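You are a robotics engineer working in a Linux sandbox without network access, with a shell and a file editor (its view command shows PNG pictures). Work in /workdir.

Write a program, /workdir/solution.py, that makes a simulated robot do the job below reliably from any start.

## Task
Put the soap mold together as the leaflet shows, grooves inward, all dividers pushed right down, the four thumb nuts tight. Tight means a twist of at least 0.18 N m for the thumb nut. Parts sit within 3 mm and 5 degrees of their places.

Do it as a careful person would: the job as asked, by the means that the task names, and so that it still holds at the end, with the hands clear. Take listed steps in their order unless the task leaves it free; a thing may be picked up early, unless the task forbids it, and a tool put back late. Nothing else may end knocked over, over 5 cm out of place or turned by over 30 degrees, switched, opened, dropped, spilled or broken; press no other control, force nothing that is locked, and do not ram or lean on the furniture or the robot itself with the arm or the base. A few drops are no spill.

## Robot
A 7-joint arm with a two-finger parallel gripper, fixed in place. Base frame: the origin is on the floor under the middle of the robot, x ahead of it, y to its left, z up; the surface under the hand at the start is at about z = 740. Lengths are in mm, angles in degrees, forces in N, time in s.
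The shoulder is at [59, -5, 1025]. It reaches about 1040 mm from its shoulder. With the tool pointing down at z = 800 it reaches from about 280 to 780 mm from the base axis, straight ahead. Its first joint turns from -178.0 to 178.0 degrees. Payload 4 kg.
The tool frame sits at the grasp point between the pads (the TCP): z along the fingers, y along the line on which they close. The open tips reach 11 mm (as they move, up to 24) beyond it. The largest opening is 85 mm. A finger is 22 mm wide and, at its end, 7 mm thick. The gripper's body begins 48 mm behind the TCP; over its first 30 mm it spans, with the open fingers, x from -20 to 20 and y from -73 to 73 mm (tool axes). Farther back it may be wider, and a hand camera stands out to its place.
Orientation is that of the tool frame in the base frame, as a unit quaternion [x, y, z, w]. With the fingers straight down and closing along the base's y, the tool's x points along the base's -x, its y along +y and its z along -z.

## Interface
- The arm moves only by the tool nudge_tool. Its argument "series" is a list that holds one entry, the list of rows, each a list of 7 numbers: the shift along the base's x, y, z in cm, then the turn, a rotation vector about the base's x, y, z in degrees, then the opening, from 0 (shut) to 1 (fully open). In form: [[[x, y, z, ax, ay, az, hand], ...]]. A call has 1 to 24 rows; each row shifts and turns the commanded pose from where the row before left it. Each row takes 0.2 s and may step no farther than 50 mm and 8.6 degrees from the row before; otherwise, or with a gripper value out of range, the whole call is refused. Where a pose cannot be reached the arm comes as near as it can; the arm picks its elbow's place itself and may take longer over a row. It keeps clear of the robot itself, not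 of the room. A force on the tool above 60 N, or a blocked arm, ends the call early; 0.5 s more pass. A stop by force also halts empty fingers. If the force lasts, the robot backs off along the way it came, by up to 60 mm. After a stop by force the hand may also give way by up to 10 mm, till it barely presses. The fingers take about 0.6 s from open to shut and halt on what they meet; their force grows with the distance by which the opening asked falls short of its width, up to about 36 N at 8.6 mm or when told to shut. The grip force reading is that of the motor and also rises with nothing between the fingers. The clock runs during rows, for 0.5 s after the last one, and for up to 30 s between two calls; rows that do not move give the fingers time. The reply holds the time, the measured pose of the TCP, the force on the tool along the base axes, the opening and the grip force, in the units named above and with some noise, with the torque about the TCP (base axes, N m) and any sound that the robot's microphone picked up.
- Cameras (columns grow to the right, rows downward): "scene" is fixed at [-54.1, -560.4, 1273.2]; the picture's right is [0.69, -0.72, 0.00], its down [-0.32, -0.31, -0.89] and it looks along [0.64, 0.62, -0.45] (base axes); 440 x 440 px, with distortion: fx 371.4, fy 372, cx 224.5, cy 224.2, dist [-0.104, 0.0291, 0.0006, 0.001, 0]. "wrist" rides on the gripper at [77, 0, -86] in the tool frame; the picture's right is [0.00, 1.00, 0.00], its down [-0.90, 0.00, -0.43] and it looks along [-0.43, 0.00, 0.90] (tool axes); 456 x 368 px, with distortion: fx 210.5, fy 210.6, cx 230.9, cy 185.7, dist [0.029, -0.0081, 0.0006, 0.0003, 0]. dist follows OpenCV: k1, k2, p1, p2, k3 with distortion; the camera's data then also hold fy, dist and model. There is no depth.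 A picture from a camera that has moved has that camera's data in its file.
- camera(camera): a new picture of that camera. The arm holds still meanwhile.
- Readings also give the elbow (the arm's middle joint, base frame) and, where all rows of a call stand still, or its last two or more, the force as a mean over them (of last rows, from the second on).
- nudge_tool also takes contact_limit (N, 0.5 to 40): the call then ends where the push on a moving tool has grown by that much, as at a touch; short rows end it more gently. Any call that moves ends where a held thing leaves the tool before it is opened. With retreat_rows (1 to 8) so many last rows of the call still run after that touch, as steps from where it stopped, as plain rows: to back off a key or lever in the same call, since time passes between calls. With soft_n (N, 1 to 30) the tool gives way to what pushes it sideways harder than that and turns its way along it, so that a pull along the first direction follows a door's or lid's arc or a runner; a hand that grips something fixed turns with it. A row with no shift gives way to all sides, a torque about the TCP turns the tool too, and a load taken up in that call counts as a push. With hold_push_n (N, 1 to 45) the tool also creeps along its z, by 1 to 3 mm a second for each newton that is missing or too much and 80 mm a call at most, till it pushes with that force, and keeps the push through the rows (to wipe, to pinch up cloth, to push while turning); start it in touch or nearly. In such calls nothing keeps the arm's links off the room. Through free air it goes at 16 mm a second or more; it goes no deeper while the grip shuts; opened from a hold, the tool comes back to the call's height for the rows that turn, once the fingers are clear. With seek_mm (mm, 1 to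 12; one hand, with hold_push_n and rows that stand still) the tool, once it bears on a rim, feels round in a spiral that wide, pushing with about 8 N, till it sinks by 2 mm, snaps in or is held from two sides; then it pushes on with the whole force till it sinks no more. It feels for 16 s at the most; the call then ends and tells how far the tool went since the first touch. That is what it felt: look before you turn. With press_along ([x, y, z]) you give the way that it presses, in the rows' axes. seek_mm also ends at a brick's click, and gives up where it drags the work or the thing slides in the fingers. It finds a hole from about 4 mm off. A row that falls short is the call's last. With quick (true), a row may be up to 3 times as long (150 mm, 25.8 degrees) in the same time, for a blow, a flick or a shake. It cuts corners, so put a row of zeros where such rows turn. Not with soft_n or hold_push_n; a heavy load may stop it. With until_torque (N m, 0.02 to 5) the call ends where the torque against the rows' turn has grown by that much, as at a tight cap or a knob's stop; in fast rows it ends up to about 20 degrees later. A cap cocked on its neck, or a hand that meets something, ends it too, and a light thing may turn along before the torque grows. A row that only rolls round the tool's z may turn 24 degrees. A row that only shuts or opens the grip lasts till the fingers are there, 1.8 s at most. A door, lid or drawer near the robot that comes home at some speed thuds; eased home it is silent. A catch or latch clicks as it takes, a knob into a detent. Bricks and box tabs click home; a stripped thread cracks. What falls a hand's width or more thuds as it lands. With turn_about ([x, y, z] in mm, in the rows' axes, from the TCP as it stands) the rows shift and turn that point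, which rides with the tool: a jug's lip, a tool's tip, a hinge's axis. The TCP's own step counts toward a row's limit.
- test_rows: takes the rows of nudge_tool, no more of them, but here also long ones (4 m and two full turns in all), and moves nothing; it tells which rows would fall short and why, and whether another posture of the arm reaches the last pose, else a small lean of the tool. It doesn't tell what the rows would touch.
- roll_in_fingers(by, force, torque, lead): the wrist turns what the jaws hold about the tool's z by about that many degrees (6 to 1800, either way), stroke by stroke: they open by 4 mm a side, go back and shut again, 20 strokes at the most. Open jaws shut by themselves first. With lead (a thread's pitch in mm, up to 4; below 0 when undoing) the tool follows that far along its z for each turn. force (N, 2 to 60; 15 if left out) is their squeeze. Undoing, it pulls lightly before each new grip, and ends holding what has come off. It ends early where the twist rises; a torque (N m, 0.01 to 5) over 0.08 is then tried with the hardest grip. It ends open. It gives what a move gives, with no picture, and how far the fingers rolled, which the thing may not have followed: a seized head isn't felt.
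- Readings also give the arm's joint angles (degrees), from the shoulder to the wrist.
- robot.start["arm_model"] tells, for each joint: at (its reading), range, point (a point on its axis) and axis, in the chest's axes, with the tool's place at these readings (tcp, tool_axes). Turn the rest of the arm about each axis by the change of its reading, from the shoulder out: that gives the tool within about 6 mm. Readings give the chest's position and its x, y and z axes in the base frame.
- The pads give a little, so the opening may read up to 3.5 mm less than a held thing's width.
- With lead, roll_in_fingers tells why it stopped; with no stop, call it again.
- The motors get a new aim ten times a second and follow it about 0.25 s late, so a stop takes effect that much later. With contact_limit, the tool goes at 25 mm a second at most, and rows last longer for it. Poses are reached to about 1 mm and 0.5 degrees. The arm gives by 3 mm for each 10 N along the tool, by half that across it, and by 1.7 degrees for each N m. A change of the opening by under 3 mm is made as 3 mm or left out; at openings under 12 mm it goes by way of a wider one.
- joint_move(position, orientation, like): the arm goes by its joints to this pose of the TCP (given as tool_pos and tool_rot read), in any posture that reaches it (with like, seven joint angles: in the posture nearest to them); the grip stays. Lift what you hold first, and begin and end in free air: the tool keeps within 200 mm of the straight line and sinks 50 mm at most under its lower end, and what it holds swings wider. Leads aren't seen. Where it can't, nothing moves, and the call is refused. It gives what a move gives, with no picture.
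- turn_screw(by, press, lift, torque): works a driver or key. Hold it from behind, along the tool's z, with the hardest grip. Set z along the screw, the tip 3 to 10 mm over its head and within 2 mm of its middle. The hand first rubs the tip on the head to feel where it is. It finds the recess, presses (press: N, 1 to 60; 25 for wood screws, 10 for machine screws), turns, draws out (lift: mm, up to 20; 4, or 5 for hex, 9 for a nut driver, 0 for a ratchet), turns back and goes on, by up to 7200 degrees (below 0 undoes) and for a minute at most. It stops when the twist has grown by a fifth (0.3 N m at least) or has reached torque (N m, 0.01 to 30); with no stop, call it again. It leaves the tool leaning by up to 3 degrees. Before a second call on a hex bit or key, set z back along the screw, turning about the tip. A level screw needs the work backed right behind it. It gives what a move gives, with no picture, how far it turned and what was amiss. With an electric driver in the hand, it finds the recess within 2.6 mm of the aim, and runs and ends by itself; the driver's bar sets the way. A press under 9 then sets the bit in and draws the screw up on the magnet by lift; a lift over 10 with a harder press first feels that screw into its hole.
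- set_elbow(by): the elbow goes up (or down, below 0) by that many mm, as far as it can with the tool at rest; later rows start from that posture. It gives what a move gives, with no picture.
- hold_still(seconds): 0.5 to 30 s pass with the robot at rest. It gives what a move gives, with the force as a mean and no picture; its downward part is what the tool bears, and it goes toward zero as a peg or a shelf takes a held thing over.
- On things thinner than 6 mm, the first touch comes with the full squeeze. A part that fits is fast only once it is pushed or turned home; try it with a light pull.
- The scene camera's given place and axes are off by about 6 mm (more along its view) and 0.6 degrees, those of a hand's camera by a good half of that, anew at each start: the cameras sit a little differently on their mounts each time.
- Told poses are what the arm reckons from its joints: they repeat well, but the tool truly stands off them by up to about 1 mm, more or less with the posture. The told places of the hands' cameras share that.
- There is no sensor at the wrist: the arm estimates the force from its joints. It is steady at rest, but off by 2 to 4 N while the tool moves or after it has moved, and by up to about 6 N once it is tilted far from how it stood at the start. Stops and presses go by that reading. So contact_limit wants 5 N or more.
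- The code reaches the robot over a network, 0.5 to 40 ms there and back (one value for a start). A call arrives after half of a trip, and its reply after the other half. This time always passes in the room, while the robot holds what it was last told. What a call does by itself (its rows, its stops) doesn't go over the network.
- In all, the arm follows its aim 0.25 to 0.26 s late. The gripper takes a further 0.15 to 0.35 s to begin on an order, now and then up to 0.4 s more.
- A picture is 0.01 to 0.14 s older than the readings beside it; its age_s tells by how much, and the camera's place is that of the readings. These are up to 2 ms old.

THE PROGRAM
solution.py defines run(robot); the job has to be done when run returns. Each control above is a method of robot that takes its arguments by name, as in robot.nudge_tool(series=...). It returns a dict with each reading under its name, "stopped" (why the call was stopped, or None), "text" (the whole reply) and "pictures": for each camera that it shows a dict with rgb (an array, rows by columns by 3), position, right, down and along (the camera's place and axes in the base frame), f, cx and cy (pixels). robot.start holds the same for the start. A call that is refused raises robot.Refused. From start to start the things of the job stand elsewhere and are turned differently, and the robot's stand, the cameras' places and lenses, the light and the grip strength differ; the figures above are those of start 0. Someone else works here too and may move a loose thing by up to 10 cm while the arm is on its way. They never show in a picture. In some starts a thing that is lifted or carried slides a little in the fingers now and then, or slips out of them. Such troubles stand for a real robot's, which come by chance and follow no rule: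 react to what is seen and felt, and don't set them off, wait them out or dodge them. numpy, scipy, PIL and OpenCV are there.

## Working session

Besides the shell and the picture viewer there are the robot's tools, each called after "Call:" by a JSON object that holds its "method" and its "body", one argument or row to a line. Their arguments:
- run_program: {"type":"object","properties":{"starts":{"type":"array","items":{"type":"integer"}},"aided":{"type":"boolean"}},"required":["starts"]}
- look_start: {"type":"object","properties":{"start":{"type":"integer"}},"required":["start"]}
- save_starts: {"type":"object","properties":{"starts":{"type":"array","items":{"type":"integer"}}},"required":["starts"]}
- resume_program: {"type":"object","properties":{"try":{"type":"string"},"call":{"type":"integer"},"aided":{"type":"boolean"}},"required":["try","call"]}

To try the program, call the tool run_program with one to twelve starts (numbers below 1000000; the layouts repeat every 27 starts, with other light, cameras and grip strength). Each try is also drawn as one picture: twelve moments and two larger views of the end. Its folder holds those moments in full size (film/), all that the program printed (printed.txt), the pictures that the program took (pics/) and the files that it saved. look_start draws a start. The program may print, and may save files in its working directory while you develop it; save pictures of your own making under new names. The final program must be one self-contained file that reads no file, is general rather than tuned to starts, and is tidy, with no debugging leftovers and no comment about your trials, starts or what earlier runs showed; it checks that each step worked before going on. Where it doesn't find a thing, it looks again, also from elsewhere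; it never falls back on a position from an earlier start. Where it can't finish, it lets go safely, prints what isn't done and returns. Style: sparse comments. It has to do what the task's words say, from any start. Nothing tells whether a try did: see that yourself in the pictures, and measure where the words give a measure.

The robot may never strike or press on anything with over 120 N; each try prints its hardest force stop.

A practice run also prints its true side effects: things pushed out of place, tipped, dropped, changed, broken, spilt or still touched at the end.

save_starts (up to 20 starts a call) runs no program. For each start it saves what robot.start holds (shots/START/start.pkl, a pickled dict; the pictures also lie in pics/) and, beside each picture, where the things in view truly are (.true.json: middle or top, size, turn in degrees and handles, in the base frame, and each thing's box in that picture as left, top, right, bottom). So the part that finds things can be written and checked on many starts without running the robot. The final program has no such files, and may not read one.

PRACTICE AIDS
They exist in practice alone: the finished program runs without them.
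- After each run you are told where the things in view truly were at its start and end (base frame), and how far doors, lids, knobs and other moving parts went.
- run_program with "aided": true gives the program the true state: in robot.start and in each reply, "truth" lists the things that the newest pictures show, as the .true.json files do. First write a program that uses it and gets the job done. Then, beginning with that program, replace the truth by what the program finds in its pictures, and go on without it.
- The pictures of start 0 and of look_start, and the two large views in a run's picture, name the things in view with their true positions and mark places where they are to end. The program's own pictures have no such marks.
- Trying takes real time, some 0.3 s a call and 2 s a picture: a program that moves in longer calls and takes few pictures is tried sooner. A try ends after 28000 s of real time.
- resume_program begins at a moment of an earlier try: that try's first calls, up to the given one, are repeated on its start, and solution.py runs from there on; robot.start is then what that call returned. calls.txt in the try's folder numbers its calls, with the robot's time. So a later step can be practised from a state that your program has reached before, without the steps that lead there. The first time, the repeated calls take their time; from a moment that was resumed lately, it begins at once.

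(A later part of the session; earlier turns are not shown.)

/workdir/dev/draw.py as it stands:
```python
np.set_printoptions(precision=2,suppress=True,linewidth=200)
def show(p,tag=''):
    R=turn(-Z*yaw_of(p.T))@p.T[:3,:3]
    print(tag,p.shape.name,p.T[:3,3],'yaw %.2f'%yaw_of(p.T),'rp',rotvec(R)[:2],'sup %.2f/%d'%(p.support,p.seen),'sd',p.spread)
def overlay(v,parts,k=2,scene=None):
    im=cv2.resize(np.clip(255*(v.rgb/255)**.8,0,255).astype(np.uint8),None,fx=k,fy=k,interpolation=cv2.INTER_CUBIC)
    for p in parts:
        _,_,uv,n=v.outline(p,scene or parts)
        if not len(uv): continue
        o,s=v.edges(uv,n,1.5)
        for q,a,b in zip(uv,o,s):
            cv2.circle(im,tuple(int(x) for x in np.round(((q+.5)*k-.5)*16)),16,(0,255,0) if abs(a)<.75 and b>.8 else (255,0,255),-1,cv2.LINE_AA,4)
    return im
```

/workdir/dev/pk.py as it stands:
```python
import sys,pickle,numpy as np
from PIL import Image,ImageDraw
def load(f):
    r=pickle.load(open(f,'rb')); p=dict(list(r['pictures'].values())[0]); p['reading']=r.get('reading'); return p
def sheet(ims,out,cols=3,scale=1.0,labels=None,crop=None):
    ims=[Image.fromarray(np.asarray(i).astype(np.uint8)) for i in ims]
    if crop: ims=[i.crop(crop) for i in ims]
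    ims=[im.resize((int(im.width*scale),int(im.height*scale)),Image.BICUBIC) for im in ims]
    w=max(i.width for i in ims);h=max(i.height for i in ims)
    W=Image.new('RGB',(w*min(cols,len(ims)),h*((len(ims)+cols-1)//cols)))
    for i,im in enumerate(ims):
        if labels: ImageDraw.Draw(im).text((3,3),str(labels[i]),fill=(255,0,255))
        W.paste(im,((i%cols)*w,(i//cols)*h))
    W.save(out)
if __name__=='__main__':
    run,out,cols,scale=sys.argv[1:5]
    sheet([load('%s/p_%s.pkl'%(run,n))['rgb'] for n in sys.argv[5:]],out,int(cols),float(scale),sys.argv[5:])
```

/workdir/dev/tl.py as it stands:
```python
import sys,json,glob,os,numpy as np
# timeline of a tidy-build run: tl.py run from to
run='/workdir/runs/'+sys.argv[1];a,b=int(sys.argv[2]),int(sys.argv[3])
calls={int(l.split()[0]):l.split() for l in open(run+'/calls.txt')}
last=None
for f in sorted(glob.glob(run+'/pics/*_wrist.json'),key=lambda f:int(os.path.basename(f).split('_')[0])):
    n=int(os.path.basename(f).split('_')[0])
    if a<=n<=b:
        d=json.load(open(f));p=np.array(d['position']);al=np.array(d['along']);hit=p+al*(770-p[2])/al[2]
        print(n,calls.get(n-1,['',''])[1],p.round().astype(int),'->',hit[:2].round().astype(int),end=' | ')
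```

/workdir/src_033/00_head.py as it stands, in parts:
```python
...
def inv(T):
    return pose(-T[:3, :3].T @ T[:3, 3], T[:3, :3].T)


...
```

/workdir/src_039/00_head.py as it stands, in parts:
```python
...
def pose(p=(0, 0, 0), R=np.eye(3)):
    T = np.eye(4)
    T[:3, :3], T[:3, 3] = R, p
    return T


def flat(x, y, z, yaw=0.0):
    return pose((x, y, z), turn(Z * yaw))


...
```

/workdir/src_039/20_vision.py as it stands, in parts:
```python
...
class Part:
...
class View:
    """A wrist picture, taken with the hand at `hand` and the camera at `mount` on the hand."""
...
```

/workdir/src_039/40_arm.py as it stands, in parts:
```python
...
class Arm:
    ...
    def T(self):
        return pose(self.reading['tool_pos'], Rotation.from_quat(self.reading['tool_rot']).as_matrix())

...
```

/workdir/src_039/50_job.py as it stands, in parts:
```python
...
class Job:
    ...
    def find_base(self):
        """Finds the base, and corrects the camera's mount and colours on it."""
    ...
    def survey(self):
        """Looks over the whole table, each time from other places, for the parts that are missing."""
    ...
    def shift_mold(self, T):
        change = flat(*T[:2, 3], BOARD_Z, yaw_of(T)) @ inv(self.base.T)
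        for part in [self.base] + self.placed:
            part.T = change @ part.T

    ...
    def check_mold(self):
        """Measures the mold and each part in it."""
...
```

View /workdir/v/a.png

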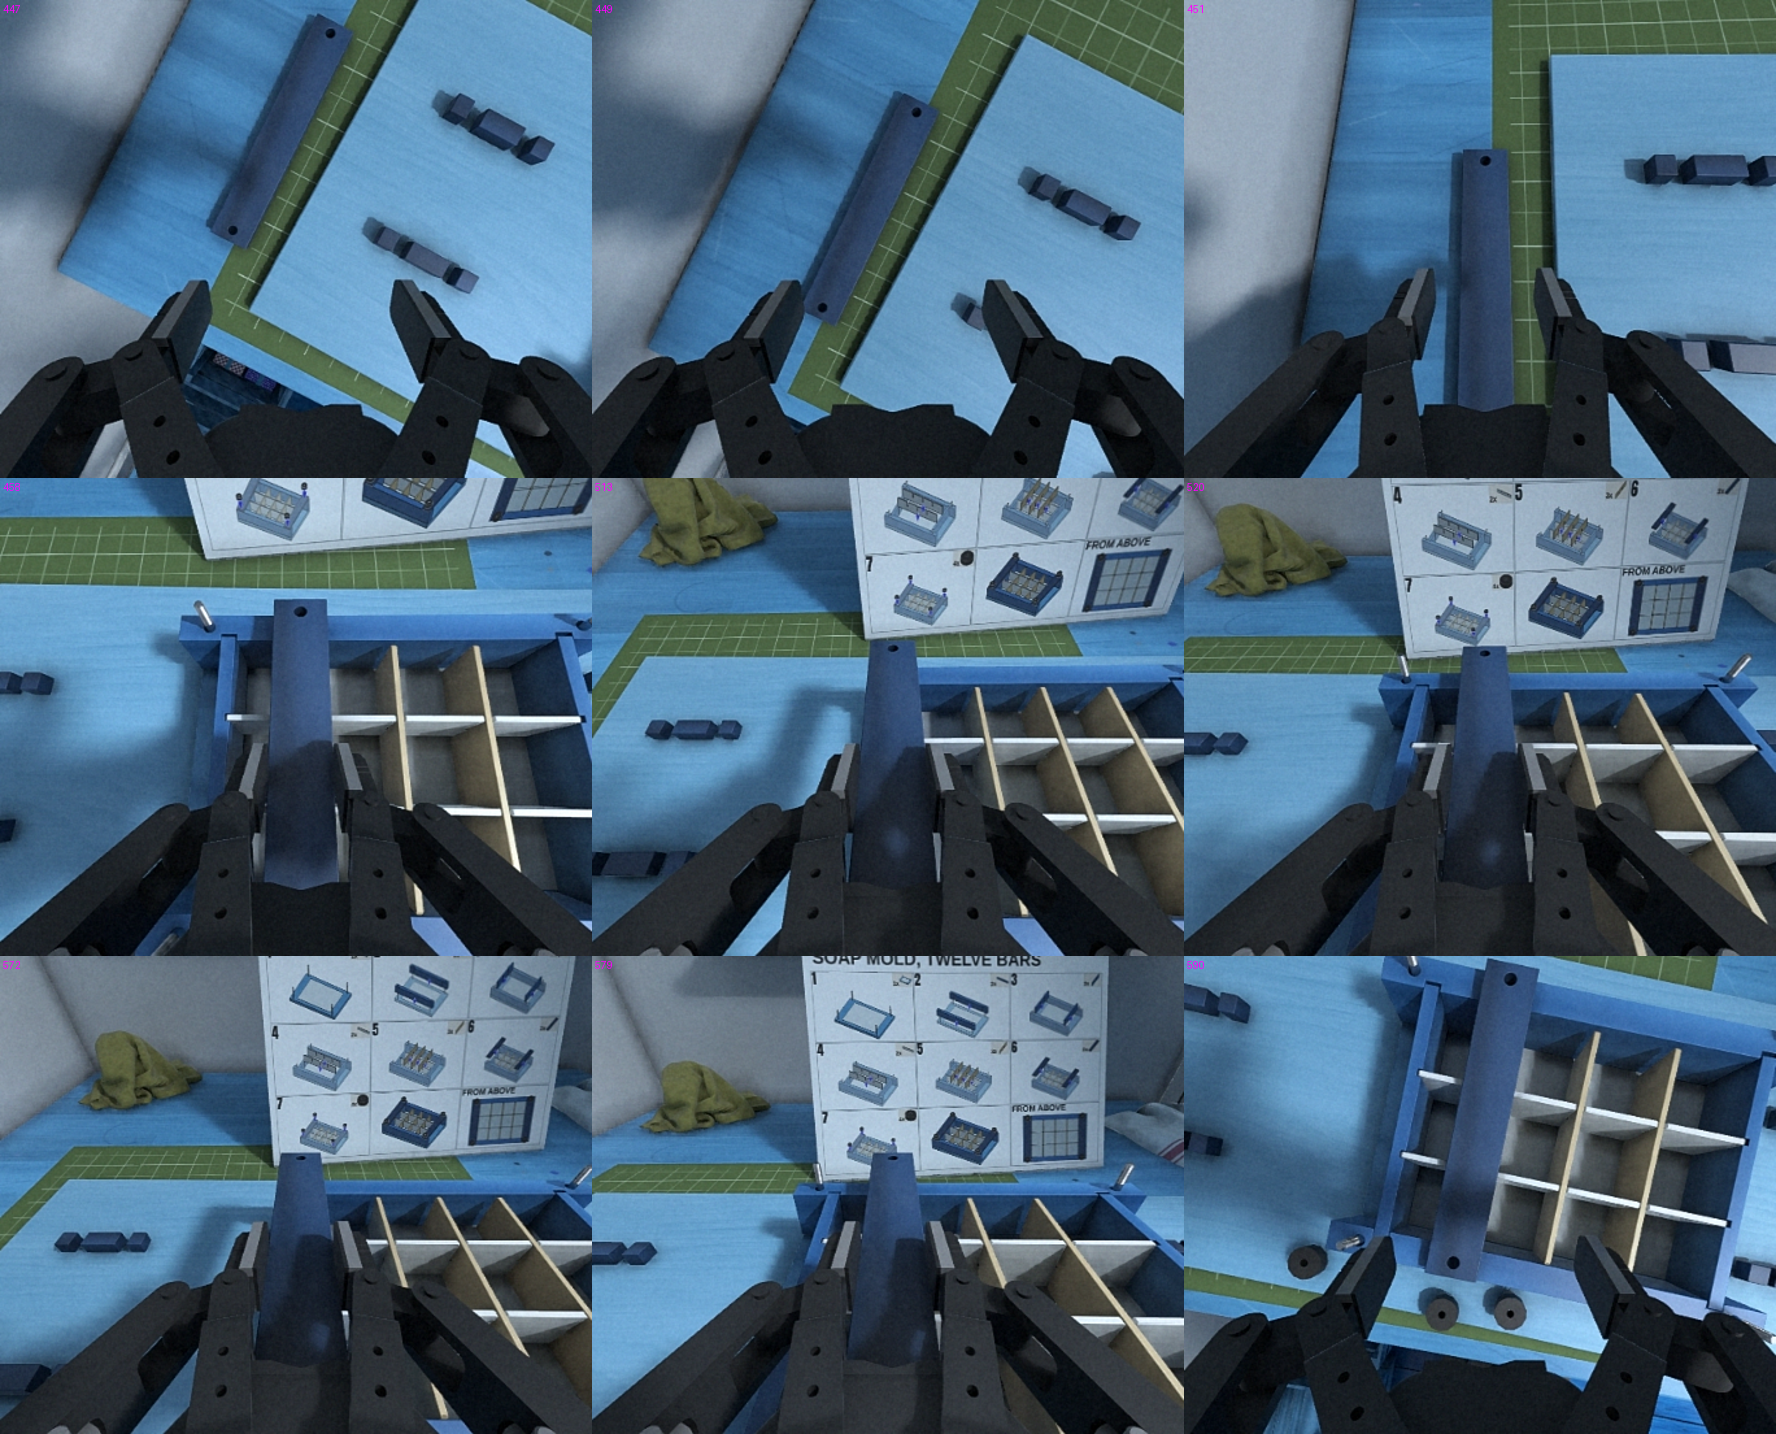

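```bash
cd /workdir && sed -i 's/sheet(\[cv2.imread(\(.*\)) for n in ns\]/sheet([cv2.imread(\1)[:,:,::-1].copy() for n in ns]/' dev/pv.py && cat dev/pv.py && python3 dev/tl.py 039_start51 560 1200
```

```text
import sys,cv2
sys.path.insert(0,'/workdir/dev')
from pk import sheet
# pv.py cols scale run n,n,n
r='/workdir/runs/'+sys.argv[3];ns=sys.argv[4].split(',')
sheet([cv2.imread('%s/pics/%03d_wrist.png'%(r,int(n)))[:,:,::-1].copy() for n in ns],'/workdir/v/a.png',int(sys.argv[1]),float(sys.argv[2]),ns)
581 899.5 [591   6 999] -> [589   6] | 583 901.2 [590 121 998] -> [589 121] | 585 905.2 [684 507 986] -> [684 506] | 589 910.1 [742 531 984] -> [741 530] | 591 915.4 [724 558 923] -> [794 564] | 597 921.0 [607 129 973] -> [699 131] | 626 962.1 [591 122 998] -> [588 121] | 628 966.6 [593   6 997] -> [590   6] | 630 970.0 [ 585 -390  983] -> [ 582 -390] | 632 973.2 [ 678 -374  985] -> [ 675 -374] | 635 977.4 [ 722 -449  910] -> [ 691 -412] | 641 985.1 [702   3 956] -> [647   1] | 669 1181.0 [592   6 998] -> [589   5] | 672 1183.1 [589 122 998] -> [587 120] | 674 1184.6 [417 130 982] -> [415 130] | 676 1186.0 [448 226 983] -> [446 224] | 678 1187.4 [551 149 895] -> [498 178] | 684 1193.4 [661 224 958] -> [577 188] | 737 1438.5 [592 120 998] -> [589 120] | 739 1440.7 [594   5 998] -> [591   4] | 741 1442.1 [ 517 -162  983] -> [ 515 -161] | 743 1443.5 [ 489 -258  984] -> [ 487 -257] | 745 1446.1 [ 629 -222  904] -> [ 565 -223] | 751 1456.4 [775 -69 959] -> [683 -60] | 804 1705.8 [594   7 998] -> [593   7] | 806 1708.0 [593 122 997] -> [591 122] | 808 1709.4 [528 210 983] -> [526 209] | 810 1710.9 [559 306 983] -> [556 305] | 812 1712.3 [669 270 904] -> [605 270] | 818 1720.5 [768 219 959] -> [681 193] | 820 1722.2 [ 650  129 1070] -> [566 120] | 822 1727.1 [ 651    7 1070] ->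 [568   7] | 824 1728.8 [767 219 961] -> [679 194] | 877 1954.5 [591 123 998] -> [591 122] | 879 1956.4 [594   7 998] -> [592   7] | 881 1960.8 [451  28 984] -> [450  28] | 883 1964.4 [464 -69 984] -> [424 -66] | 885 1966.5 [566 -22 895] -> [506 -22] | 891 1974.8 [673 -72 960] -> [584 -61] | 939 2022.4 [595   8 998] -> [593   6] | 941 2038.8 [593 122 998] -> [591 122] | 1061 2258.6 [594 122 999] -> [592 121] | 1063 2260.0 [594   6 998] -> [592   6] | 1065 2261.4 [596   6 998] -> [594   6] | 1067 2263.2 [596 122 998] -> [593 121] | 1076 2314.4 [588 122 998] -> [587 120] | 1078 2345.3 [588   6 998] -> [586   5] | 1197 2519.1 [588 124 999] -> [587 123] | 1199 2521.4 [589   8 998] -> [588   7] | 
```

```bash
cd /workdir && python3 dev/tl.py 039_start51 1200 2000 | cut -c1-2500; echo; awk '$1>=870 && $1<=1230' runs/039_start51/calls.txt | awk '{k=substr($4,1,1); printf "%s:%s%s ",$1,int($2),k}' | fold -w 220
```

```text
1201 2522.9 [591 -47 999] -> [590 -47] | 1203 2525.2 [591  69 999] -> [589  69] | 1215 2540.3 [592  69 999] -> [591  68] | 1217 2541.8 [592 -47 999] -> [590 -47] | 1219 2544.5 [ 684 -182 1038] -> [ 681 -182] | 1221 2547.1 [ 715 -370 1038] -> [ 713 -369] | 1223 2549.6 [ 548  -80 1039] -> [546 -82] | 1225 2552.7 [ 548  127 1038] -> [546 125] | 1227 2554.4 [ 644  247 1038] -> [642 246] | 1229 2558.5 [ 715  407 1038] -> [714 405] | 1231 2560.4 [ 754  274 1037] -> [752 273] | 1233 2562.9 [590  70 998] -> [589  68] | 1235 2564.7 [591 -46 998] -> [590 -47] | 1237 2566.3 [ 573  -95 1038] -> [571 -95] | 1239 2568.0 [ 604 -281 1038] -> [ 602 -281] | 1241 2569.6 [ 438    4 1038] -> [437   3] | 1243 2571.7 [ 440  211 1038] -> [439 208] | 1245 2573.4 [ 536  331 1038] -> [535 330] | 1247 2579.6 [ 608  492 1037] -> [606 491] | 1249 2582.3 [ 646  358 1038] -> [644 357] | 1251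 2584.5 [592  69 997] -> [590  68] | 1253 2586.6 [593 -46 998] -> [591 -47] | 1255 2589.0 [ 724 -139 1038] -> [ 722 -139] | 1257 2590.3 [ 754 -327 1038] -> [ 754 -327] | 1259 2592.3 [ 588  -39 1038] -> [586 -40] | 1261 2594.5 [ 590  170 1038] -> [586 169] | 1263 2595.5 [ 685  291 1038] -> [684 289] | 1265 2598.5 [ 756  451 1038] -> [754 450] | 1268 2600.3 [ 755  315 1039] -> [754 314] | 1270 2605.6 [591  68 999] -> [590  67] | 1272 2607.5 [592 -48 999] -> [591 -48] | 1274 2610.6 [426 120 984] -> [387 113] | 1276 2612.3 [417 208 984] -> [415 207] | 1278 2614.6 [416 209 984] -> [415 208] | 1280 2616.9 [427 121 984] -> [388 114] | 1282 2619.2 [ 366  122 1058] -> [365 120] | 1284 2621.3 [ 397  216 1058] -> [397 214] | 1286 2623.1 [527 151 982] -> [526 150] | 1288 2628.2 [558 246 984] -> [557 245] | 1292 2631.1 [592  68 998] -> [590  68] | 1294 2632.9 [592 -47 998] -> [590 -48] | 1296 2634.8 [ 624 -139 1037] -> [ 621 -139] | 1298 2636.1 [ 655 -325 1038] -> [ 653 -325] | 1300 2639.0 [ 488  -38 1038] -> [486 -39] | 1302 2640.9 [ 489  169 1038] -> [487 168] | 1304 2643.1 [ 585  290 1038] -> [583 289] | 1306 2644.8 [ 656  450 1038] -> [655 448] | 1308 2646.6 [ 694  315 1038] -> [693 314] | 1310 2650.5 [591  68 998] -> [589  68] | 1312 2652.2 [591 -46 998] -> [589 -47] | 1314 2654.6 [429 -93 983] -> [429 -93] | 1316 2656.3 [ 400 -186  983] -> [ 399 -185] | 1318 2658.0 [ 388 -173  983] -> [ 387 -174] | 1320 2659.7 [458 -85 984] -> [419 -81] | 1322 2661.2 [ 402  -79 1058] -> [401 -80] | 1324 2663.7 [ 375 -171 1058] -> [ 372 -171] | 1326 2665.5 [ 389 -164  983] -> [ 388 -164] | 1328 2668.4 [458 -74 984] -> [419 -7

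870:1947n 871:1948n 872:1948n 873:1949n 874:1950n 875:1951n 876:1954n 877:1954c 878:1956n 879:1956c 880:1960n 881:1963n 882:1964n 883:1965n 884:1966n 885:1968n 886:1971n 887:1972n 888:1973n 889:1974n 890:1974n 891:1975n 
892:1976n 893:1977n 894:1977n 895:1978n 896:1979n 897:1980n 898:1980n 899:1981n 900:1982n 901:1983n 902:1983n 903:1984n 904:1985n 905:1986n 906:1988n 907:1990n 908:1991n 909:1992n 910:1993n 911:1995n 912:1997n 913:1999n 
914:2000n 915:2001n 916:2001n 917:2002n 918:2003n 919:2003n 920:2004n 921:2005n 922:2006n 923:2006n 924:2007n 925:2008n 926:2009n 927:2009n 928:2010n 929:2011n 930:2011n 931:2013n 932:2014n 933:2015n 934:2017n 935:2018n 
936:2019n 937:2020n 938:2022n 939:2038r 940:2038n 941:2050r 942:2050n 943:2051n 944:2054n 945:2055n 946:2056n 947:2057n 948:2057n 949:2058n 950:2059n 951:2059n 952:2060n 953:2061n 954:2062n 955:2062n 956:2063n 957:2064n 
958:2064n 959:2065n 960:2066n 961:2067n 962:2068n 963:2069n 964:2070n 965:2072n 966:2074n 967:2074n 968:2076n 969:2077n 970:2121r 971:2122n 972:2154r 973:2154n 974:2155n 975:2160n 976:2161n 977:2162n 978:2163n 979:2164n 
980:2164n 981:2165n 982:2166n 983:2166n 984:2167n 985:2168n 986:2169n 987:2169n 988:2170n 989:2171n 990:2171n 991:2172n 992:2173n 993:2175n 994:2176n 995:2177n 996:2179n 997:2179c 998:2180n 999:2180c 1000:2184n 1001:2184
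c 1002:2186n 1003:2186c 1004:2193n 1005:2195n 1006:2196n 1007:2197n 1008:2198n 1009:2199n 1010:2200n 1011:2205n 1012:2205c 1013:2206n 1014:2206c 1015:2211n 1016:2214n 1017:2215n 1018:2216n 1019:2217n 1020:2219n 1021:2221
n 1022:2223n 1023:2224n 1024:2224n 1025:2225n 1026:2226n 1027:2227n 1028:2227n 1029:2228n 1030:2229n 1031:2230n 1032:2230n 1033:2231n 1034:2232n 1035:2233n 1036:2233n 1037:2234n 1038:2235n 1039:2236n 1040:2237n 1041:2239
n 1042:2241n 1043:2242n 1044:2243n 1045:2244n 1046:2246n 1047:2248n 1048:2250n 1049:2250n 1050:2251n 1051:2252n 1052:2252n 1053:2253n 1054:2254n 1055:2255n 1056:2255n 1057:2256n 1058:2257n 1059:2257n 1060:2258n 1061:2259
n 1062:2260n 1063:2260n 1064:2261n 1065:2262n 1066:2263n 1067:2264n 1068:2265n 1069:2267n 1070:2269n 1071:2269n 1072:2271n 1073:2272n 1074:2312r 1075:2314n 1076:2344r 1077:2345n 1078:2346n 1079:2348n 1080:2349n 1081:2350
n 1082:2351n 1083:2351n 1084:2352n 1085:2353n 1086:2353n 1087:2354n 1088:2355n 1089:2356n 1090:2356n 1091:2357n 1092:2358n 1093:2358n 1094:2359n 1095:2360n 1096:2361n 1097:2363n 1098:2364n 1099:2366n 1100:2367n 1101:2368
n 1102:2369n 1103:2371n 1104:2384r 1105:2384n 1106:2396r 1107:2397n 1108:2397n 1109:2400n 1110:2401n 1111:2402n 1112:2402n 1113:2403n 1114:2404n 1115:2404n 1116:2405n 1117:2406n 1118:2407n 1119:2407n 1120:2408n 1121:2409
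n 1122:2409n 1123:2410n 1124:2411n 1125:2412n 1126:2413n 1127:2414n 1128:2416n 1129:2417n 1130:2419n 1131:2419c 1132:2420n 1133:2421c 1134:2439n 1135:2439c 1136:2441n 1137:2441c 1138:2446n 1139:2448n 1140:2449n 1141:2450
n 1142:2451n 1143:2453n 1144:2456n 1145:2457n 1146:2459n 1147:2460n 1148:2464n 1149:2464c 1150:2466n 1151:2466c 1152:2470n 1153:2470c 1154:2472n 1155:2472c 1156:2475n 1157:2475c 1158:2476n 1159:2476c 1160:2479n 1161:2479
c 1162:2480n 1163:2480c 1164:2482n 1165:2482c 1166:2485n 1167:2485c 1168:2486n 1169:2486c 1170:2491n 1171:2491c 1172:2492n 1173:2493c 1174:2496n 1175:2496c 1176:2497n 1177:2497c 1178:2499n 1179:2499c 1180:2501n 1181:2501
c 1182:2502n 1183:2502c 1184:2505n 1185:2505c 1186:2506n 1187:2506c 1188:2510n 1189:2510c 1190:2512n 1191:2512c 1192:2515n 1193:2515c 1194:2517n 1195:2517c 1196:2519n 1197:2519c 1198:2521n 1199:2521c 1200:2522n 1201:2522
c 1202:2525n 1203:2525c 1204:2527n 1205:2527c 1206:2532n 1207:2532c 1208:2534n 1209:2534c 1210:2536n 1211:2536c 1212:2538n 1213:2538c 1214:2540n 1215:2540c 1216:2541n 1217:2541c 1218:2544n 1219:2544c 1220:2547n 1221:2547
c 1222:2549n 1223:2550n 1224:2552n 1225:2552c 1226:2554n 1227:2554c 1228:2558n 1229:2558c 1230:2560n 
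```

```bash
cd /workdir && cat > dev/tl.py <<'E'
import sys,json,glob,os,numpy as np
# timeline of a tidy-build run: tl.py run from to (picture numbers); prints pic/call/time
run='/workdir/runs/'+sys.argv[1];a,b=int(sys.argv[2]),int(sys.argv[3])
calls=[l.split() for l in open(run+'/calls.txt') if 'camera' in l]
fs=sorted(glob.glob(run+'/pics/*_wrist.json'),key=lambda f:int(os.path.basename(f).split('_')[0]))[1:]
print(len(calls),len(fs))
for f,c in zip(fs,calls):
    n=int(os.path.basename(f).split('_')[0])
    if a<=n<=b:
        d=json.load(open(f));p=np.array(d['position']);al=np.array(d['along']);hit=p+al*(770-p[2])/al[2]
        print('p%d c%s %ss'%(n,c[0],c[1]),*p.round().astype(int),'->',*hit[:2].round().astype(int),end=' | ')
E
python3 dev/tl.py 039_start51 660 1220; echo; awk '$1>=600 && $1<=1135' runs/039_start51/calls.txt | awk '$4!="nudge_tool"{k=substr($4,1,1); printf "%s:%s%s ",$1,int($2),k}' | fold -w 220
```

```text
262 262
p669 c619 952.9s 592 6 998 -> 589 5 | p672 c621 954.8s 589 122 998 -> 587 120 | p674 c623 959.5s 417 130 982 -> 415 130 | p676 c625 962.1s 448 226 983 -> 446 224 | p678 c627 966.6s 551 149 895 -> 498 178 | p684 c633 976.4s 661 224 958 -> 577 188 | p737 c683 1193.4s 592 120 998 -> 589 120 | p739 c685 1195.2s 594 5 998 -> 591 4 | p741 c687 1199.3s 517 -162 983 -> 515 -161 | p743 c689 1201.1s 489 -258 984 -> 487 -257 | p745 c691 1204.7s 629 -222 904 -> 565 -223 | p751 c697 1213.5s 775 -69 959 -> 683 -60 | p804 c747 1450.5s 594 7 998 -> 593 7 | p806 c749 1452.3s 593 122 997 -> 591 122 | p808 c751 1456.4s 528 210 983 -> 526 209 | p810 c753 1458.3s 559 306 983 -> 556 305 | p812 c755 1461.8s 669 270 904 -> 605 270 | p818 c761 1470.2s 768 219 959 -> 681 193 | p820 c763 1473.0s 650 129 1070 -> 566 120 | p822 c765 1474.3s 651 7 1070 -> 568 7 |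 p824 c767 1480.2s 767 219 961 -> 679 194 | p877 c817 1720.5s 591 123 998 -> 591 122 | p879 c819 1722.2s 594 7 998 -> 592 7 | p881 c821 1727.1s 451 28 984 -> 450 28 | p883 c823 1728.8s 464 -69 984 -> 424 -66 | p885 c825 1731.8s 566 -22 895 -> 506 -22 | p891 c831 1741.2s 673 -72 960 -> 584 -61 | p939 c877 1954.5s 595 8 998 -> 593 6 | p941 c879 1956.4s 593 122 998 -> 591 122 | p1061 c997 2179.2s 594 122 999 -> 592 121 | p1063 c999 2180.9s 594 6 998 -> 592 6 | p1065 c1001 2184.3s 596 6 998 -> 594 6 | p1067 c1003 2186.0s 596 122 998 -> 593 121 | p1076 c1012 2205.2s 588 122 998 -> 587 120 | p1078 c1014 2206.9s 588 6 998 -> 586 5 | p1197 c1131 2419.2s 588 124 999 -> 587 123 | p1199 c1133 2421.0s 589 8 998 -> 588 7 | p1201 c1135 2439.9s 591 -47 999 -> 590 -47 | p1203 c1137 2441.8s 591 69 999 -> 589 69 | p1215 c1149 2464.8s 592 69 999 -> 591 68 | p1217 c1151 2466.5s 592 -47 999 -> 590 -47 | p1219 c1153 2470.8s 684 -182 1038 -> 681 -182 | 
619:952c 621:954c 623:959c 625:962c 627:966c 633:976c 644:1039r 647:1100r 650:1162r 683:1193c 685:1195c 687:1199c 689:1201c 691:1204c 697:1213c 708:1286r 711:1349r 714:1419r 747:1450c 749:1452c 751:1456c 753:1458c 755:14
61c 761:1470c 763:1473c 765:1474c 767:1480c 781:1560r 784:1622r 787:1691r 817:1720c 819:1722c 821:1727c 823:1728c 825:1731c 831:1741c 840:1801r 843:1863r 846:1924r 877:1954c 879:1956c 939:2038r 941:2050r 970:2121r 972:21
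54r 997:2179c 999:2180c 1001:2184c 1003:2186c 1012:2205c 1014:2206c 1074:2312r 1076:2344r 1104:2384r 1106:2396r 1131:2419c 1133:2421c 1135:2439c 
```

```bash
cd /workdir && python3 dev/pv.py 3 1.3 039_start51 939,941,1061,1076,1078,1197,1199,1201,1203; awk '$1>=879 && $1<=997' runs/039_start51/calls.txt | awk '{k=substr($4,1,1); printf "%s:%.1f%s ",$1,$2,k}' | fold -w 220
```

```text
879:1956.4c 880:1960.8n 881:1963.1n 882:1964.4n 883:1965.2n 884:1966.5n 885:1968.9n 886:1971.6n 887:1972.7n 888:1973.4n 889:1974.1n 890:1974.8n 891:1975.6n 892:1976.4n 893:1977.1n 894:1977.9n 895:1978.6n 896:1979.3n 897:
1980.1n 898:1980.8n 899:1981.6n 900:1982.3n 901:1983.1n 902:1983.9n 903:1984.6n 904:1985.7n 905:1986.8n 906:1988.1n 907:1990.3n 908:1991.6n 909:1992.3n 910:1993.6n 911:1995.2n 912:1997.9n 913:1999.5n 914:2000.3n 915:2001
.0n 916:2001.8n 917:2002.5n 918:2003.2n 919:2003.9n 920:2004.6n 921:2005.3n 922:2006.1n 923:2006.8n 924:2007.6n 925:2008.3n 926:2009.0n 927:2009.7n 928:2010.4n 929:2011.2n 930:2011.9n 931:2013.0n 932:2014.1n 933:2015.3n 
934:2017.5n 935:2018.8n 936:2019.5n 937:2020.8n 938:2022.4n 939:2038.0r 940:2038.8n 941:2050.1r 942:2050.8n 943:2051.5n 944:2054.4n 945:2055.5n 946:2056.2n 947:2057.0n 948:2057.7n 949:2058.4n 950:2059.1n 951:2059.8n 952:
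2060.5n 953:2061.2n 954:2062.1n 955:2062.8n 956:2063.5n 957:2064.2n 958:2064.9n 959:2065.6n 960:2066.3n 961:2067.1n 962:2068.2n 963:2069.4n 964:2070.7n 965:2072.9n 966:2074.2n 967:2074.9n 968:2076.1n 969:2077.8n 970:2121
.4r 971:2122.1n 972:2154.2r 973:2154.9n 974:2155.6n 975:2160.3n 976:2161.6n 977:2162.4n 978:2163.2n 979:2164.0n 980:2164.7n 981:2165.4n 982:2166.1n 983:2166.8n 984:2167.5n 985:2168.2n 986:2169.0n 987:2169.7n 988:2170.4n 
989:2171.2n 990:2171.9n 991:2172.6n 992:2173.7n 993:2175.0n 994:2176.1n 995:2177.2n 996:2179.2n 997:2179.2c 
```

View /workdir/v/a.png

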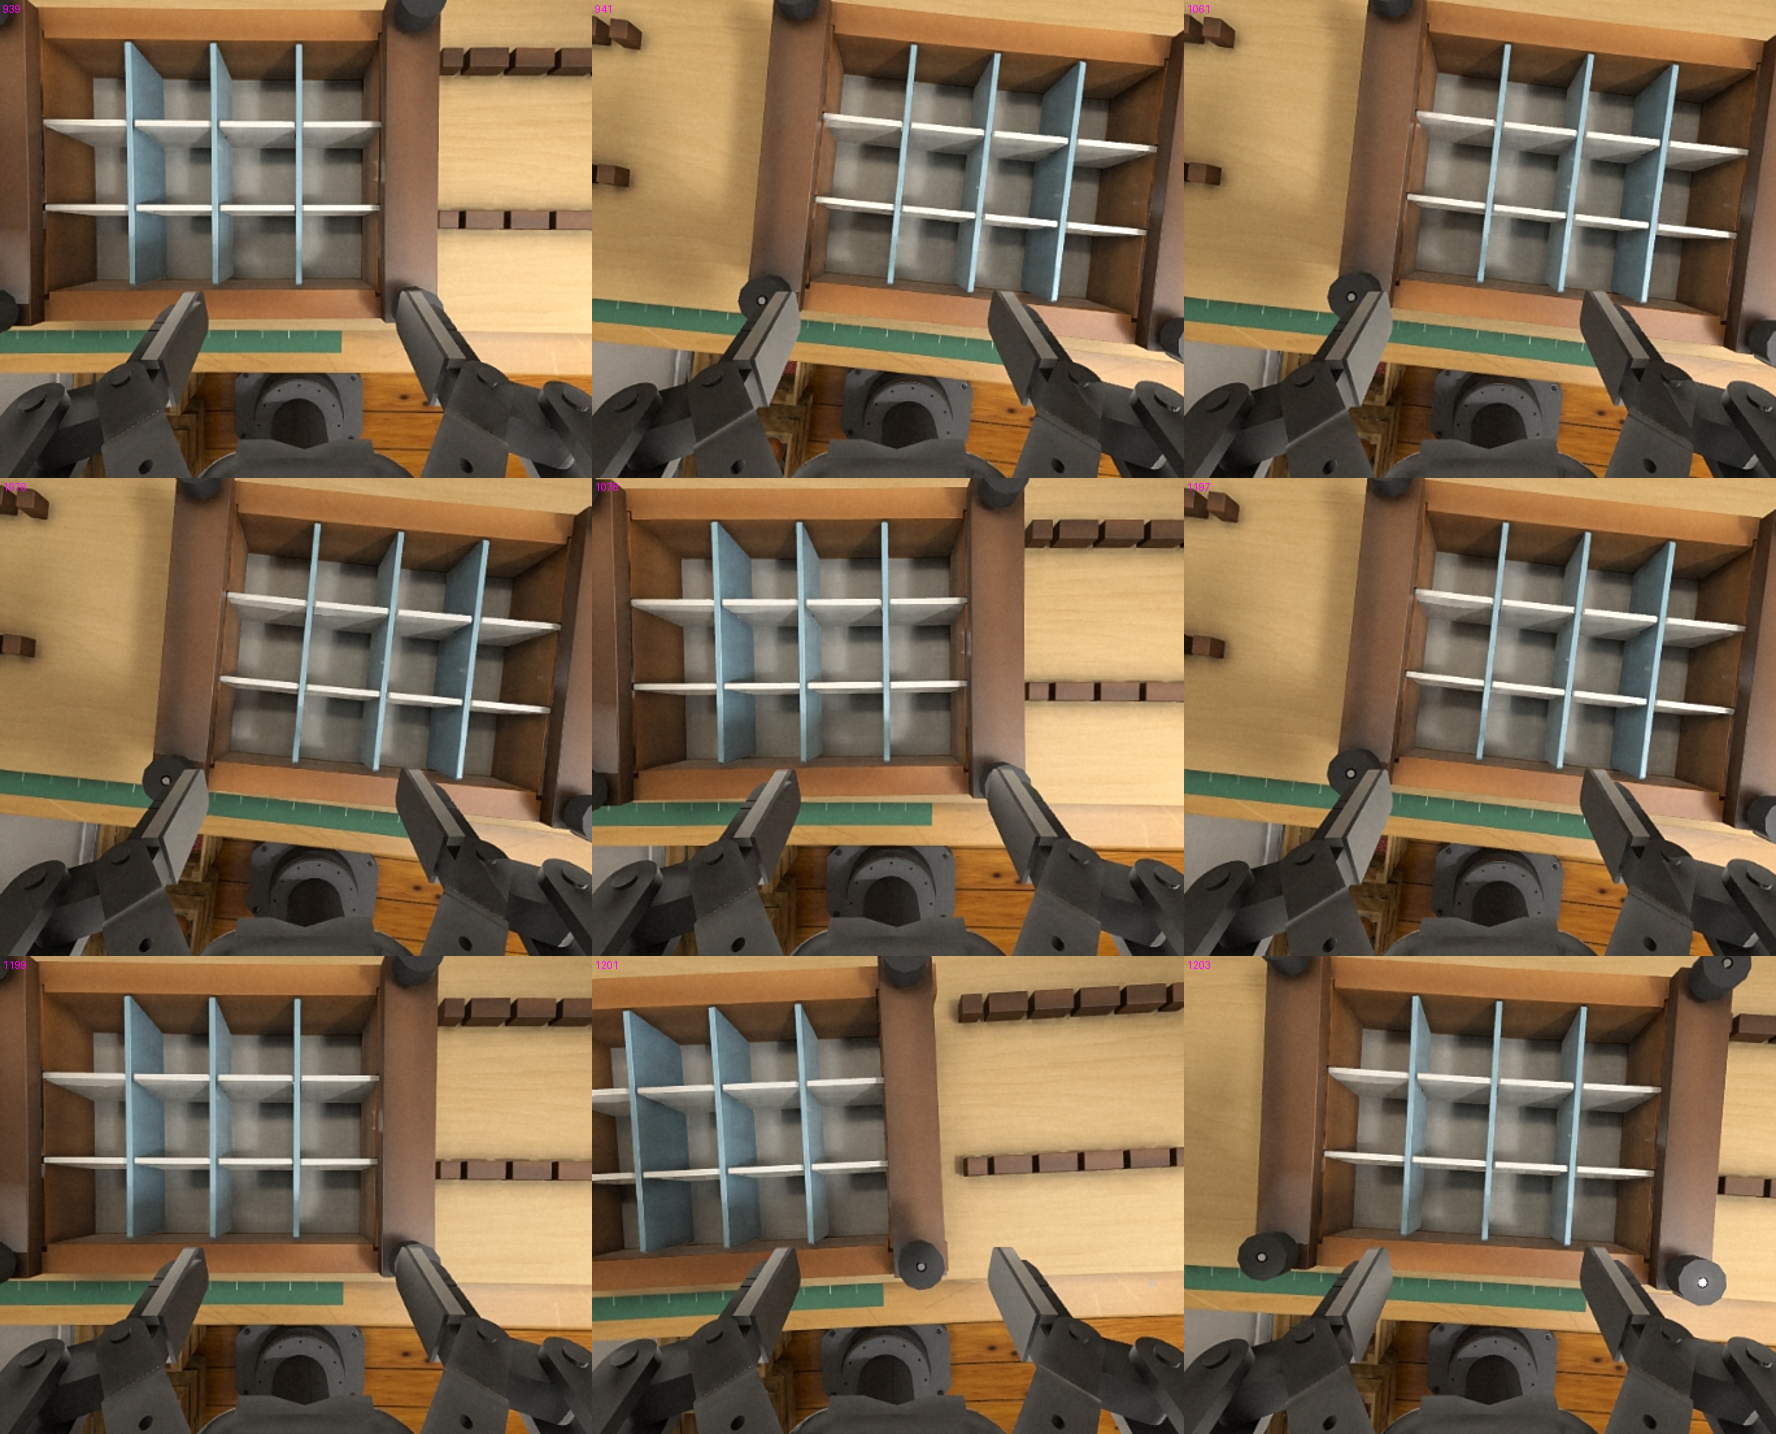

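Call:
{"method": "save_starts", "body": {
  "starts": [51,57]
}}

```text
shots/51: start.pkl, pics/000_scene.true.json, pics/000_wrist.true.json
shots/57: start.pkl, pics/000_scene.true.json, pics/000_wrist.true.json
```

```bash
cd /workdir && cat dev/env.py; cat dev/dbg.py; cat dev/mk.sh
```

```text
import glob,sys,os,json
os.chdir('/workdir');sys.path.insert(0,'dev')
for f in sorted(glob.glob(''+os.environ.get('SRC','src')+'/[0-8]*.py'))+['dev/dbg.py','dev/draw.py']: exec(compile(open(f).read(),f,'exec'))
from pk import sheet
from PIL import Image
BYNAME={s.name:s for s in (BASE,SIDE,END,LONG,CROSS,BATTEN,NUT)}
def loadv(run,n,mount=None):
    d=pickle.load(open('%s/v%03d.pkl'%(run,n),'rb'))
    v=View(dict(rgb=cv2.imdecode(d['jpg'],1),f=d['focal'][0],fy=d['focal'][1],cx=d['centre'][0],cy=d['centre'][1],dist=d['dist']),d['hand'],85,d['mount'] if mount is None else mount)
    v.gripper.boxes=d['gripper'];v.carried=[Part(BYNAME[k],T) for k,T in d['carried']];v.soft*=d.get('white',1);v.truth=d['truth'];return v

import pickle,time,traceback
cv2.setNumThreads(1)
np.set_printoptions(precision=2,suppress=True,linewidth=250)
KNOWN={'time_s','tool_pos','tool_rot','contact_force','mean force','ft_torque','grip_width','gripper_force','joint angles','elbow','chest position','chest axes','fingers rolled','strokes','stopped','sound','','taken','stops so far',"joints allow a turn about the tool's z of"}
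SPY=[None];LOGF=[None]
class Spy:
    def __init__(s,robot): s.r=robot;s.start=robot.start;s.calls=0;s.t=robot.start['time_s'];s.truth=robot.start.get('truth');s.n=0;s.Refused=robot.Refused;SPY[0]=s
    def __getattr__(s,k):
        f=getattr(s.r,k)
        def g(**kw):
            r=f(**kw);s.calls+=1;s.t=r.get('time_s',s.t)
            if k=='camera': s.truth=r.get('truth')
            if r.get('sound'): log('   SOUND',r['sound'])
            if r.get('stopped') and 'contact_limit' not in kw: log('   STOP',r['stopped'])
            for l in r.get('text','').split('\n'):
                if l.split(':')[0].strip() not in KNOWN and not l.startswith('stopped'): log('   TEXT',l)
            return r
        return g
def log(*a):
    if SPY[0] is None:
        if LOGF[0]: print(*a)
        return
    if LOGF[0] is None: LOGF[0]=open('log.txt','w')
    print('%4d'%SPY[0].t,*a,file=LOGF[0],flush=True)
def keep_view(v):
    s=SPY[0];s.n+=1
    pickle.dump(dict(jpg=cv2.imencode('.png',v.rgb.astype(np.uint8))[1],hand=v.hand,mount=v.mount.copy(),focal=v.focal,centre=v.centre,dist=v.dist,gripper=v.gripper.boxes,white=getattr(v,'soft').mean((0,1))/v.rgb.mean((0,1)),carried=[(p.shape.name,p.T) for p in v.carried],truth=s.truth,call=s.calls),open('v%03d.pkl'%s.n,'wb'))
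    log('      view',s.n,'call',s.calls)
SH={'mold base':BASE,'grooved side':SIDE,'mold end':END,'long divider':LONG,'cross divider':CROSS,'clamp batten':BATTEN,'thumb nut':NUT}
def describe(p):
    R=turn(-Z*yaw_of(p.T))@p.T[:3,:3];s='%s %s yaw %.2f rp %s sup %.2f/%d'%(p.shape.name,np.round(p.T[:3,3],1),yaw_of(p.T),np.round(rotvec(R)[:2],1),p.support,p.seen)
    tr=[t for t in (SPY[0] and SPY[0].truth or []) if SH.get(t['name']) is p.shape or (t['name']=='mold base' and p.shape.name=='mold')]
    if tr:
        c=apply(p.T,(0,0,44 if p.shape.name in('mold','base') else p.shape.height/2));t=min(tr,key=lambda t:norm(c-t['centre']))
        s+=' | true d %s yaw %d tilt %d'%(np.round(c-t['centre'],1),t['yaw'],t['tilt'])
    return s
def show(p,tag=''): print(tag,describe(p))
def rep(a,tag,goal=None):
    r=a.reading
    e='' if goal is None else 'err %s %s'%(a.T[:3,3]-goal[:3,3],rotvec(a.T[:3,:3]@goal[:3,:3].T))
    log(tag,a.T[:3,3],e,'F',r['contact_force'],r['ft_torque'],'w',r['grip_width'],r['gripper_force'],r['stopped'] or '')
def truth_parts(tr):
    out=[]
    for t in tr:
        if t['name'] in SH:
            s=SH[t['name']];c=t['centre']
            out.append(Part(s,flat(c[0],c[1],t['foot_top_z'][0] if t['tilt']==0 else c[2]-s.height/2,t['yaw']+(90 if s is BATTEN else 0))))
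    return out
def truth_of(name,p):
    tr=[t for t in (SPY[0].truth or []) if t['name']==name]
    return min(tr,key=lambda t:norm(np.array(t['centre'])-p)) if tr else None
SHAPES={s.name:s for s in (BOARD,BASE,SIDE,END,LONG,CROSS,BATTEN,NUT)}
def keep_job(j,tag):
    P=lambda p:None if p is None else (p.shape.name,p.T,p.slack)
    pickle.dump(dict(homes={k.name:v for k,v in j.homes.items()},span=j.span,board=j.board,white=j.white,origin=j.origin,full_grip=j.full_grip,base=P(j.base),held=P(j.held),grip=j.grip,loose=[P(p) for p in j.loose],seats=[P(s.part) for s in j.seats],mount=j.arm.mount,aimed=j.arm.aimed,asked=j.arm.asked,call=SPY[0].calls),open('job_%s.pkl'%tag,'wb'))
def load_job(j,d):
    def P(x):
        if x is None: return None
        p=Part(SHAPES[x[0]],np.array(x[1]));p.slack=x[2];return p
    j.board,j.base,j.held=d['board'],P(d['base']),P(d['held']);j.white,j.origin,j.full_grip=d['white'],d['origin'],d['full_grip'];j.grip=d['grip'];j.loose=[P(x) for x in d['loose']];j.surveys=1;j.span=d.get('span');j.homes={SHAPES[k]:v for k,v in d.get('homes',{}).items()}
    for s,x in zip(j.seats,d['seats']): s.part=P(x)
    j.arm.mount,j.arm.aimed,j.arm.asked=d['mount'],d['aimed'],d['asked'];SPY[0].calls=d['call']
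TRUE_NAME={v:k for k,v in SH.items()}
VERBOSE=False
#!/bin/bash
cd /workdir; cat src/[0-8]*.py dev/dbg.py "$@" > solution.py; python3 -m py_compile solution.py
```

```bash
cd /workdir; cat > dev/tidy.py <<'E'
exec(open('/workdir/dev/env.py').read())
# offline replay of a tidy-build run from its pics (needs shots/START/start.pkl)
class Replay:
    def __init__(s,run):
        s.run='runs/'+run;s.start=pickle.load(open('shots/%s/start.pkl'%run.split('start')[1],'rb'))
        s.job=Job(s);s.told=s.job.arm.mount.copy()
        s.ns=sorted(int(os.path.basename(f).split('_')[0]) for f in glob.glob(s.run+'/pics/*_wrist.json'))[1:]
    def view(s,n,opening=85):
        d=json.load(open('%s/pics/%03d_wrist.json'%(s.run,n)));d['rgb']=np.array(Image.open('%s/pics/%03d_wrist.png'%(s.run,n)).convert('RGB'))
        u,_,vt=np.linalg.svd(np.array([d[k] for k in ('right','down','along')],float).T)
        v=View(d,pose(d['position'],u@vt)@inv(s.told),opening,s.job.arm.mount);v.soft*=s.job.white;return v
    def base(s):
        it=iter(s.ns);j=s.job
        j.look=lambda:s.view(next(it));j.go=lambda *a:None;j.arm.unfold=lambda *a:None
        j.find_base();j.survey()
E
cat > /tmp/a.py <<'E'
exec(open('/workdir/dev/tidy.py').read())
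LOGF[0]=True
R=Replay('039_start51');R.base();j=R.job
for s in j.seats: s.part=Part(s.shape,j.base.T@s.T)
j.loose=[];j.shift_mold(flat(644,67,749,-90))
for ns in ((939,941),(1061,1063),(1065,1067),(1076,1078),(1197,1199)):
    views=[R.view(n) for n in ns];j.mold_views=lambda *a:views
    print(ns)
    try: j.check_mold()
    except Trouble as e: print(e)
E
python3 /tmp/a.py 2>&1 | grep -v "cand [^m]\|loose" | cut -c1-220
```

```text
   calibrate base [716.7  69.5 749.1] yaw -90.17 rp [0. 0.] sup 0.68/2103 2.1971050812767663 [0.89 0.74 0.78 0.79 0.68 0.71 0.72]
   calibrate base [716.7  69.5 749.1] yaw -90.17 rp [0. 0.] sup 0.68/2103 2.206388832360249 [0.89 0.73 0.77 0.78 0.68 0.72 0.72]
   calibrate base [716.7  69.4 749.1] yaw -90.18 rp [0. 0.] sup 0.67/2103 2.1864340746316966 [0.89 0.74 0.78 0.78 0.67 0.71 0.72]
   calibrate base [716.7  69.5 749.1] yaw -90.17 rp [0. 0.] sup 0.69/2096 2.219908527111266 [0.89 0.73 0.77 0.79 0.69 0.71 0.73]
   calibrate base [708.8  78.5 749. ] yaw -90.13 rp [0.1 0. ] sup 0.28/2009 1.625048749105887 [0.89 0.74 0.28 0.79 0.55 0.49 0.76]
   calibrate base [708.8  60.8 749.1] yaw -90.14 rp [0. 0.] sup 0.36/1994 1.7024591897870383 [0.89 0.75 0.53 0.69 0.59 0.36 0.76]
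   calibrate base [716.7  69.5 749.1] yaw -90.18 rp [0. 0.] sup 0.68/2103 2.1993407417489914 [0.89 0.74 0.78 0.79 0.68 0.71 0.72]
   calibrate base [717.8  70.4 749. ] yaw -90.11 rp [ 0. -0.] sup 0.45/2104 1.8947395999376098 [0.89 0.72 0.45 0.77 0.7  0.75 0.73]
   calibrate base [723.7  61.6 749. ] yaw -90.28 rp [0.1 0.1] sup 0.42/2167 1.8008373915476328 [0.88 0.9  0.42 0.65 0.7  0.44 0.72]
   calibrate base [716.7  69.4 749.2] yaw -90.19 rp [0.1 0.1] sup 0.68/2098 2.2045542981624893 [0.89 0.74 0.77 0.78 0.68 0.71 0.72]
   calibrate base [716.7  69.4 749.2] yaw -90.19 rp [0.1 0.1] sup 0.69/2098 2.203246685332769 [0.89 0.74 0.77 0.78 0.69 0.71 0.72]
   calibrate base [716.7  69.4 749.2] yaw -90.19 rp [0.1 0.1] sup 0.68/2099 2.2014341082372395 [0.89 0.74 0.77 0.78 0.68 0.71 0.72]
base base [716.7  69.5 749.1] yaw -90.17 rp [0. 0.] sup 0.69/2096 mount [-0.06 -4.73 -1.22 -0.49 -0.07  0.21]
(939, 941)
  track mold [644.8  65.6 749. ] yaw -89.79 rp [0.1 0.2] sup 0.51/2945 moved [ 1.35  0.76 -0.05  0.06  0.19  0.21]
   base base [644.1  66.3 749.1] yaw -89.65 rp [-0.  0.] sup 0.77/181
   high 0.9/0.66 0.3/0.63 1.1/0.63 -0.7/0.68 -1.0/0.79 -0.9/0.79 -0.3/0.75 0.4/0.76 -0.9/0.91 0.7/0.90 -1.6/0.83 0.9/0.85 0.2/0.48 -0.9/0.67 -0.0/0.93
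(1061, 1063)
  track mold [644.3  65.7 749.2] yaw -90.10 rp [-0.   0.1] sup 0.51/2934 moved [ 0.63  0.2   0.13 -0.03  0.13 -0.45]
   base base [644.2  66.5 749.1] yaw -90.04 rp [-0. -0.] sup 0.90/112
   high 0.7/0.94 1.1/0.41 0.3/0.65 0.4/0.56 -0.1/0.65 0.6/0.72 -0.4/0.69 -0.4/0.80 -0.7/0.79 -0.2/0.96 -1.4/0.87 0.1/0.56 -0.2/0.35 -0.7/0.43 -1.7/0.35
(1065, 1067)
  track mold [644.9  65.4 749.1] yaw -90.08 rp [-0.   0.1] sup 0.51/2942 moved [ 1.04  0.61 -0.01 -0.04  0.13 -0.04]
   base base [644.8  66.3 749.1] yaw -89.99 rp [-0.  0.] sup 0.78/115
   high 0.0/0.94 0.5/0.35 0.3/0.70 -0.3/0.69 -0.2/0.62 -1.0/0.59 -0.3/0.71 -0.5/0.76 -0.6/0.76 -0.2/0.95 -0.6/0.95 -0.6/0.98 -1.2/0.42 -1.5/0.36 -1.1/0.76
(1076, 1078)
  track mold [644.7  67.  749.2] yaw -89.52 rp [-0.   0.1] sup 0.46/2855 moved [-0.77 -0.13  0.05 -0.03  0.09  0.48]
    cand mold [641.4  48.9 749.5] yaw -88.88 rp [ 0. -0.] sup 0.34/2727
    cand mold [826.   54.5 748.8] yaw -88.77 rp [ 0. -0.] sup 0.28/836
    cand mold [641.   90.9 749.4] yaw -88.88 rp [-0.  -0.1] sup 0.30/2885
    cand mold [825.   96.8 748.9] yaw -88.70 rp [-0. -0.] sup 0.31/826
    cand mold [641.6  18.9 749.7] yaw -89.39 rp [-0.  0.] sup 0.32/2693
    cand mold [826.2  19.8 748.7] yaw -89.20 rp [ 0. -0.] sup 0.28/844
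    cand mold [455.4  38.7 749.1] yaw -89.03 rp [-0. -0.] sup 0.33/789
    cand mold [640.5  43.9 749.8] yaw -88.15 rp [ 0.1 -0.1] sup 0.30/2840
    cand mold [640.4  78.9 750.2] yaw -88.86 rp [-0.  0.] sup 0.32/2692
    cand mold [641.1  33.7 749.5] yaw -88.70 rp [0.  0.1] sup 0.27/2915
  track mold [641.4  49.3 749.6] yaw -89.09 rp [0. 0.] sup 0.43/2730 moved [16.99 -3.39  0.45  0.01  0.02  0.9 ]
  track mold [645.   67.  749.1] yaw -89.34 rp [0.  0.1] sup 0.51/2856 moved [-0.77  0.23 -0.02  0.04  0.08  0.65]
   base base [645.   67.9 749.1] yaw -89.06 rp [-0.  0.] sup 0.65/135
   high 0.8/0.41 0.1/0.52 0.3/0.57 0.1/0.51 0.3/0.50 -0.2/0.60 -0.5/0.64 -0.6/0.79 -0.6/0.79 -0.5/0.70 -0.8/0.75 0.1/0.24 -0.2/0.32 -0.2/0.21 -0.9/0.33
(1197, 1199)
  track mold [643.7  67.7 749.1] yaw -89.88 rp [0.  0.2] sup 0.73/2902 moved [ 0.13 -1.24  0.05  0.04  0.2  -0.83]
   base base [643.4  68.4 749.1] yaw -89.92 rp [-0.  0.] sup 0.92/253
   high -0.1/0.96 -0.4/0.88 -0.1/0.82 0.3/0.79 -0.3/0.90 -0.6/0.86 -0.5/0.87 -0.6/0.93 -0.5/0.90 -0.5/0.95 -0.9/0.89 -0.4/0.94 -0.3/0.80 0.0/0.71 -0.1/1.00
```

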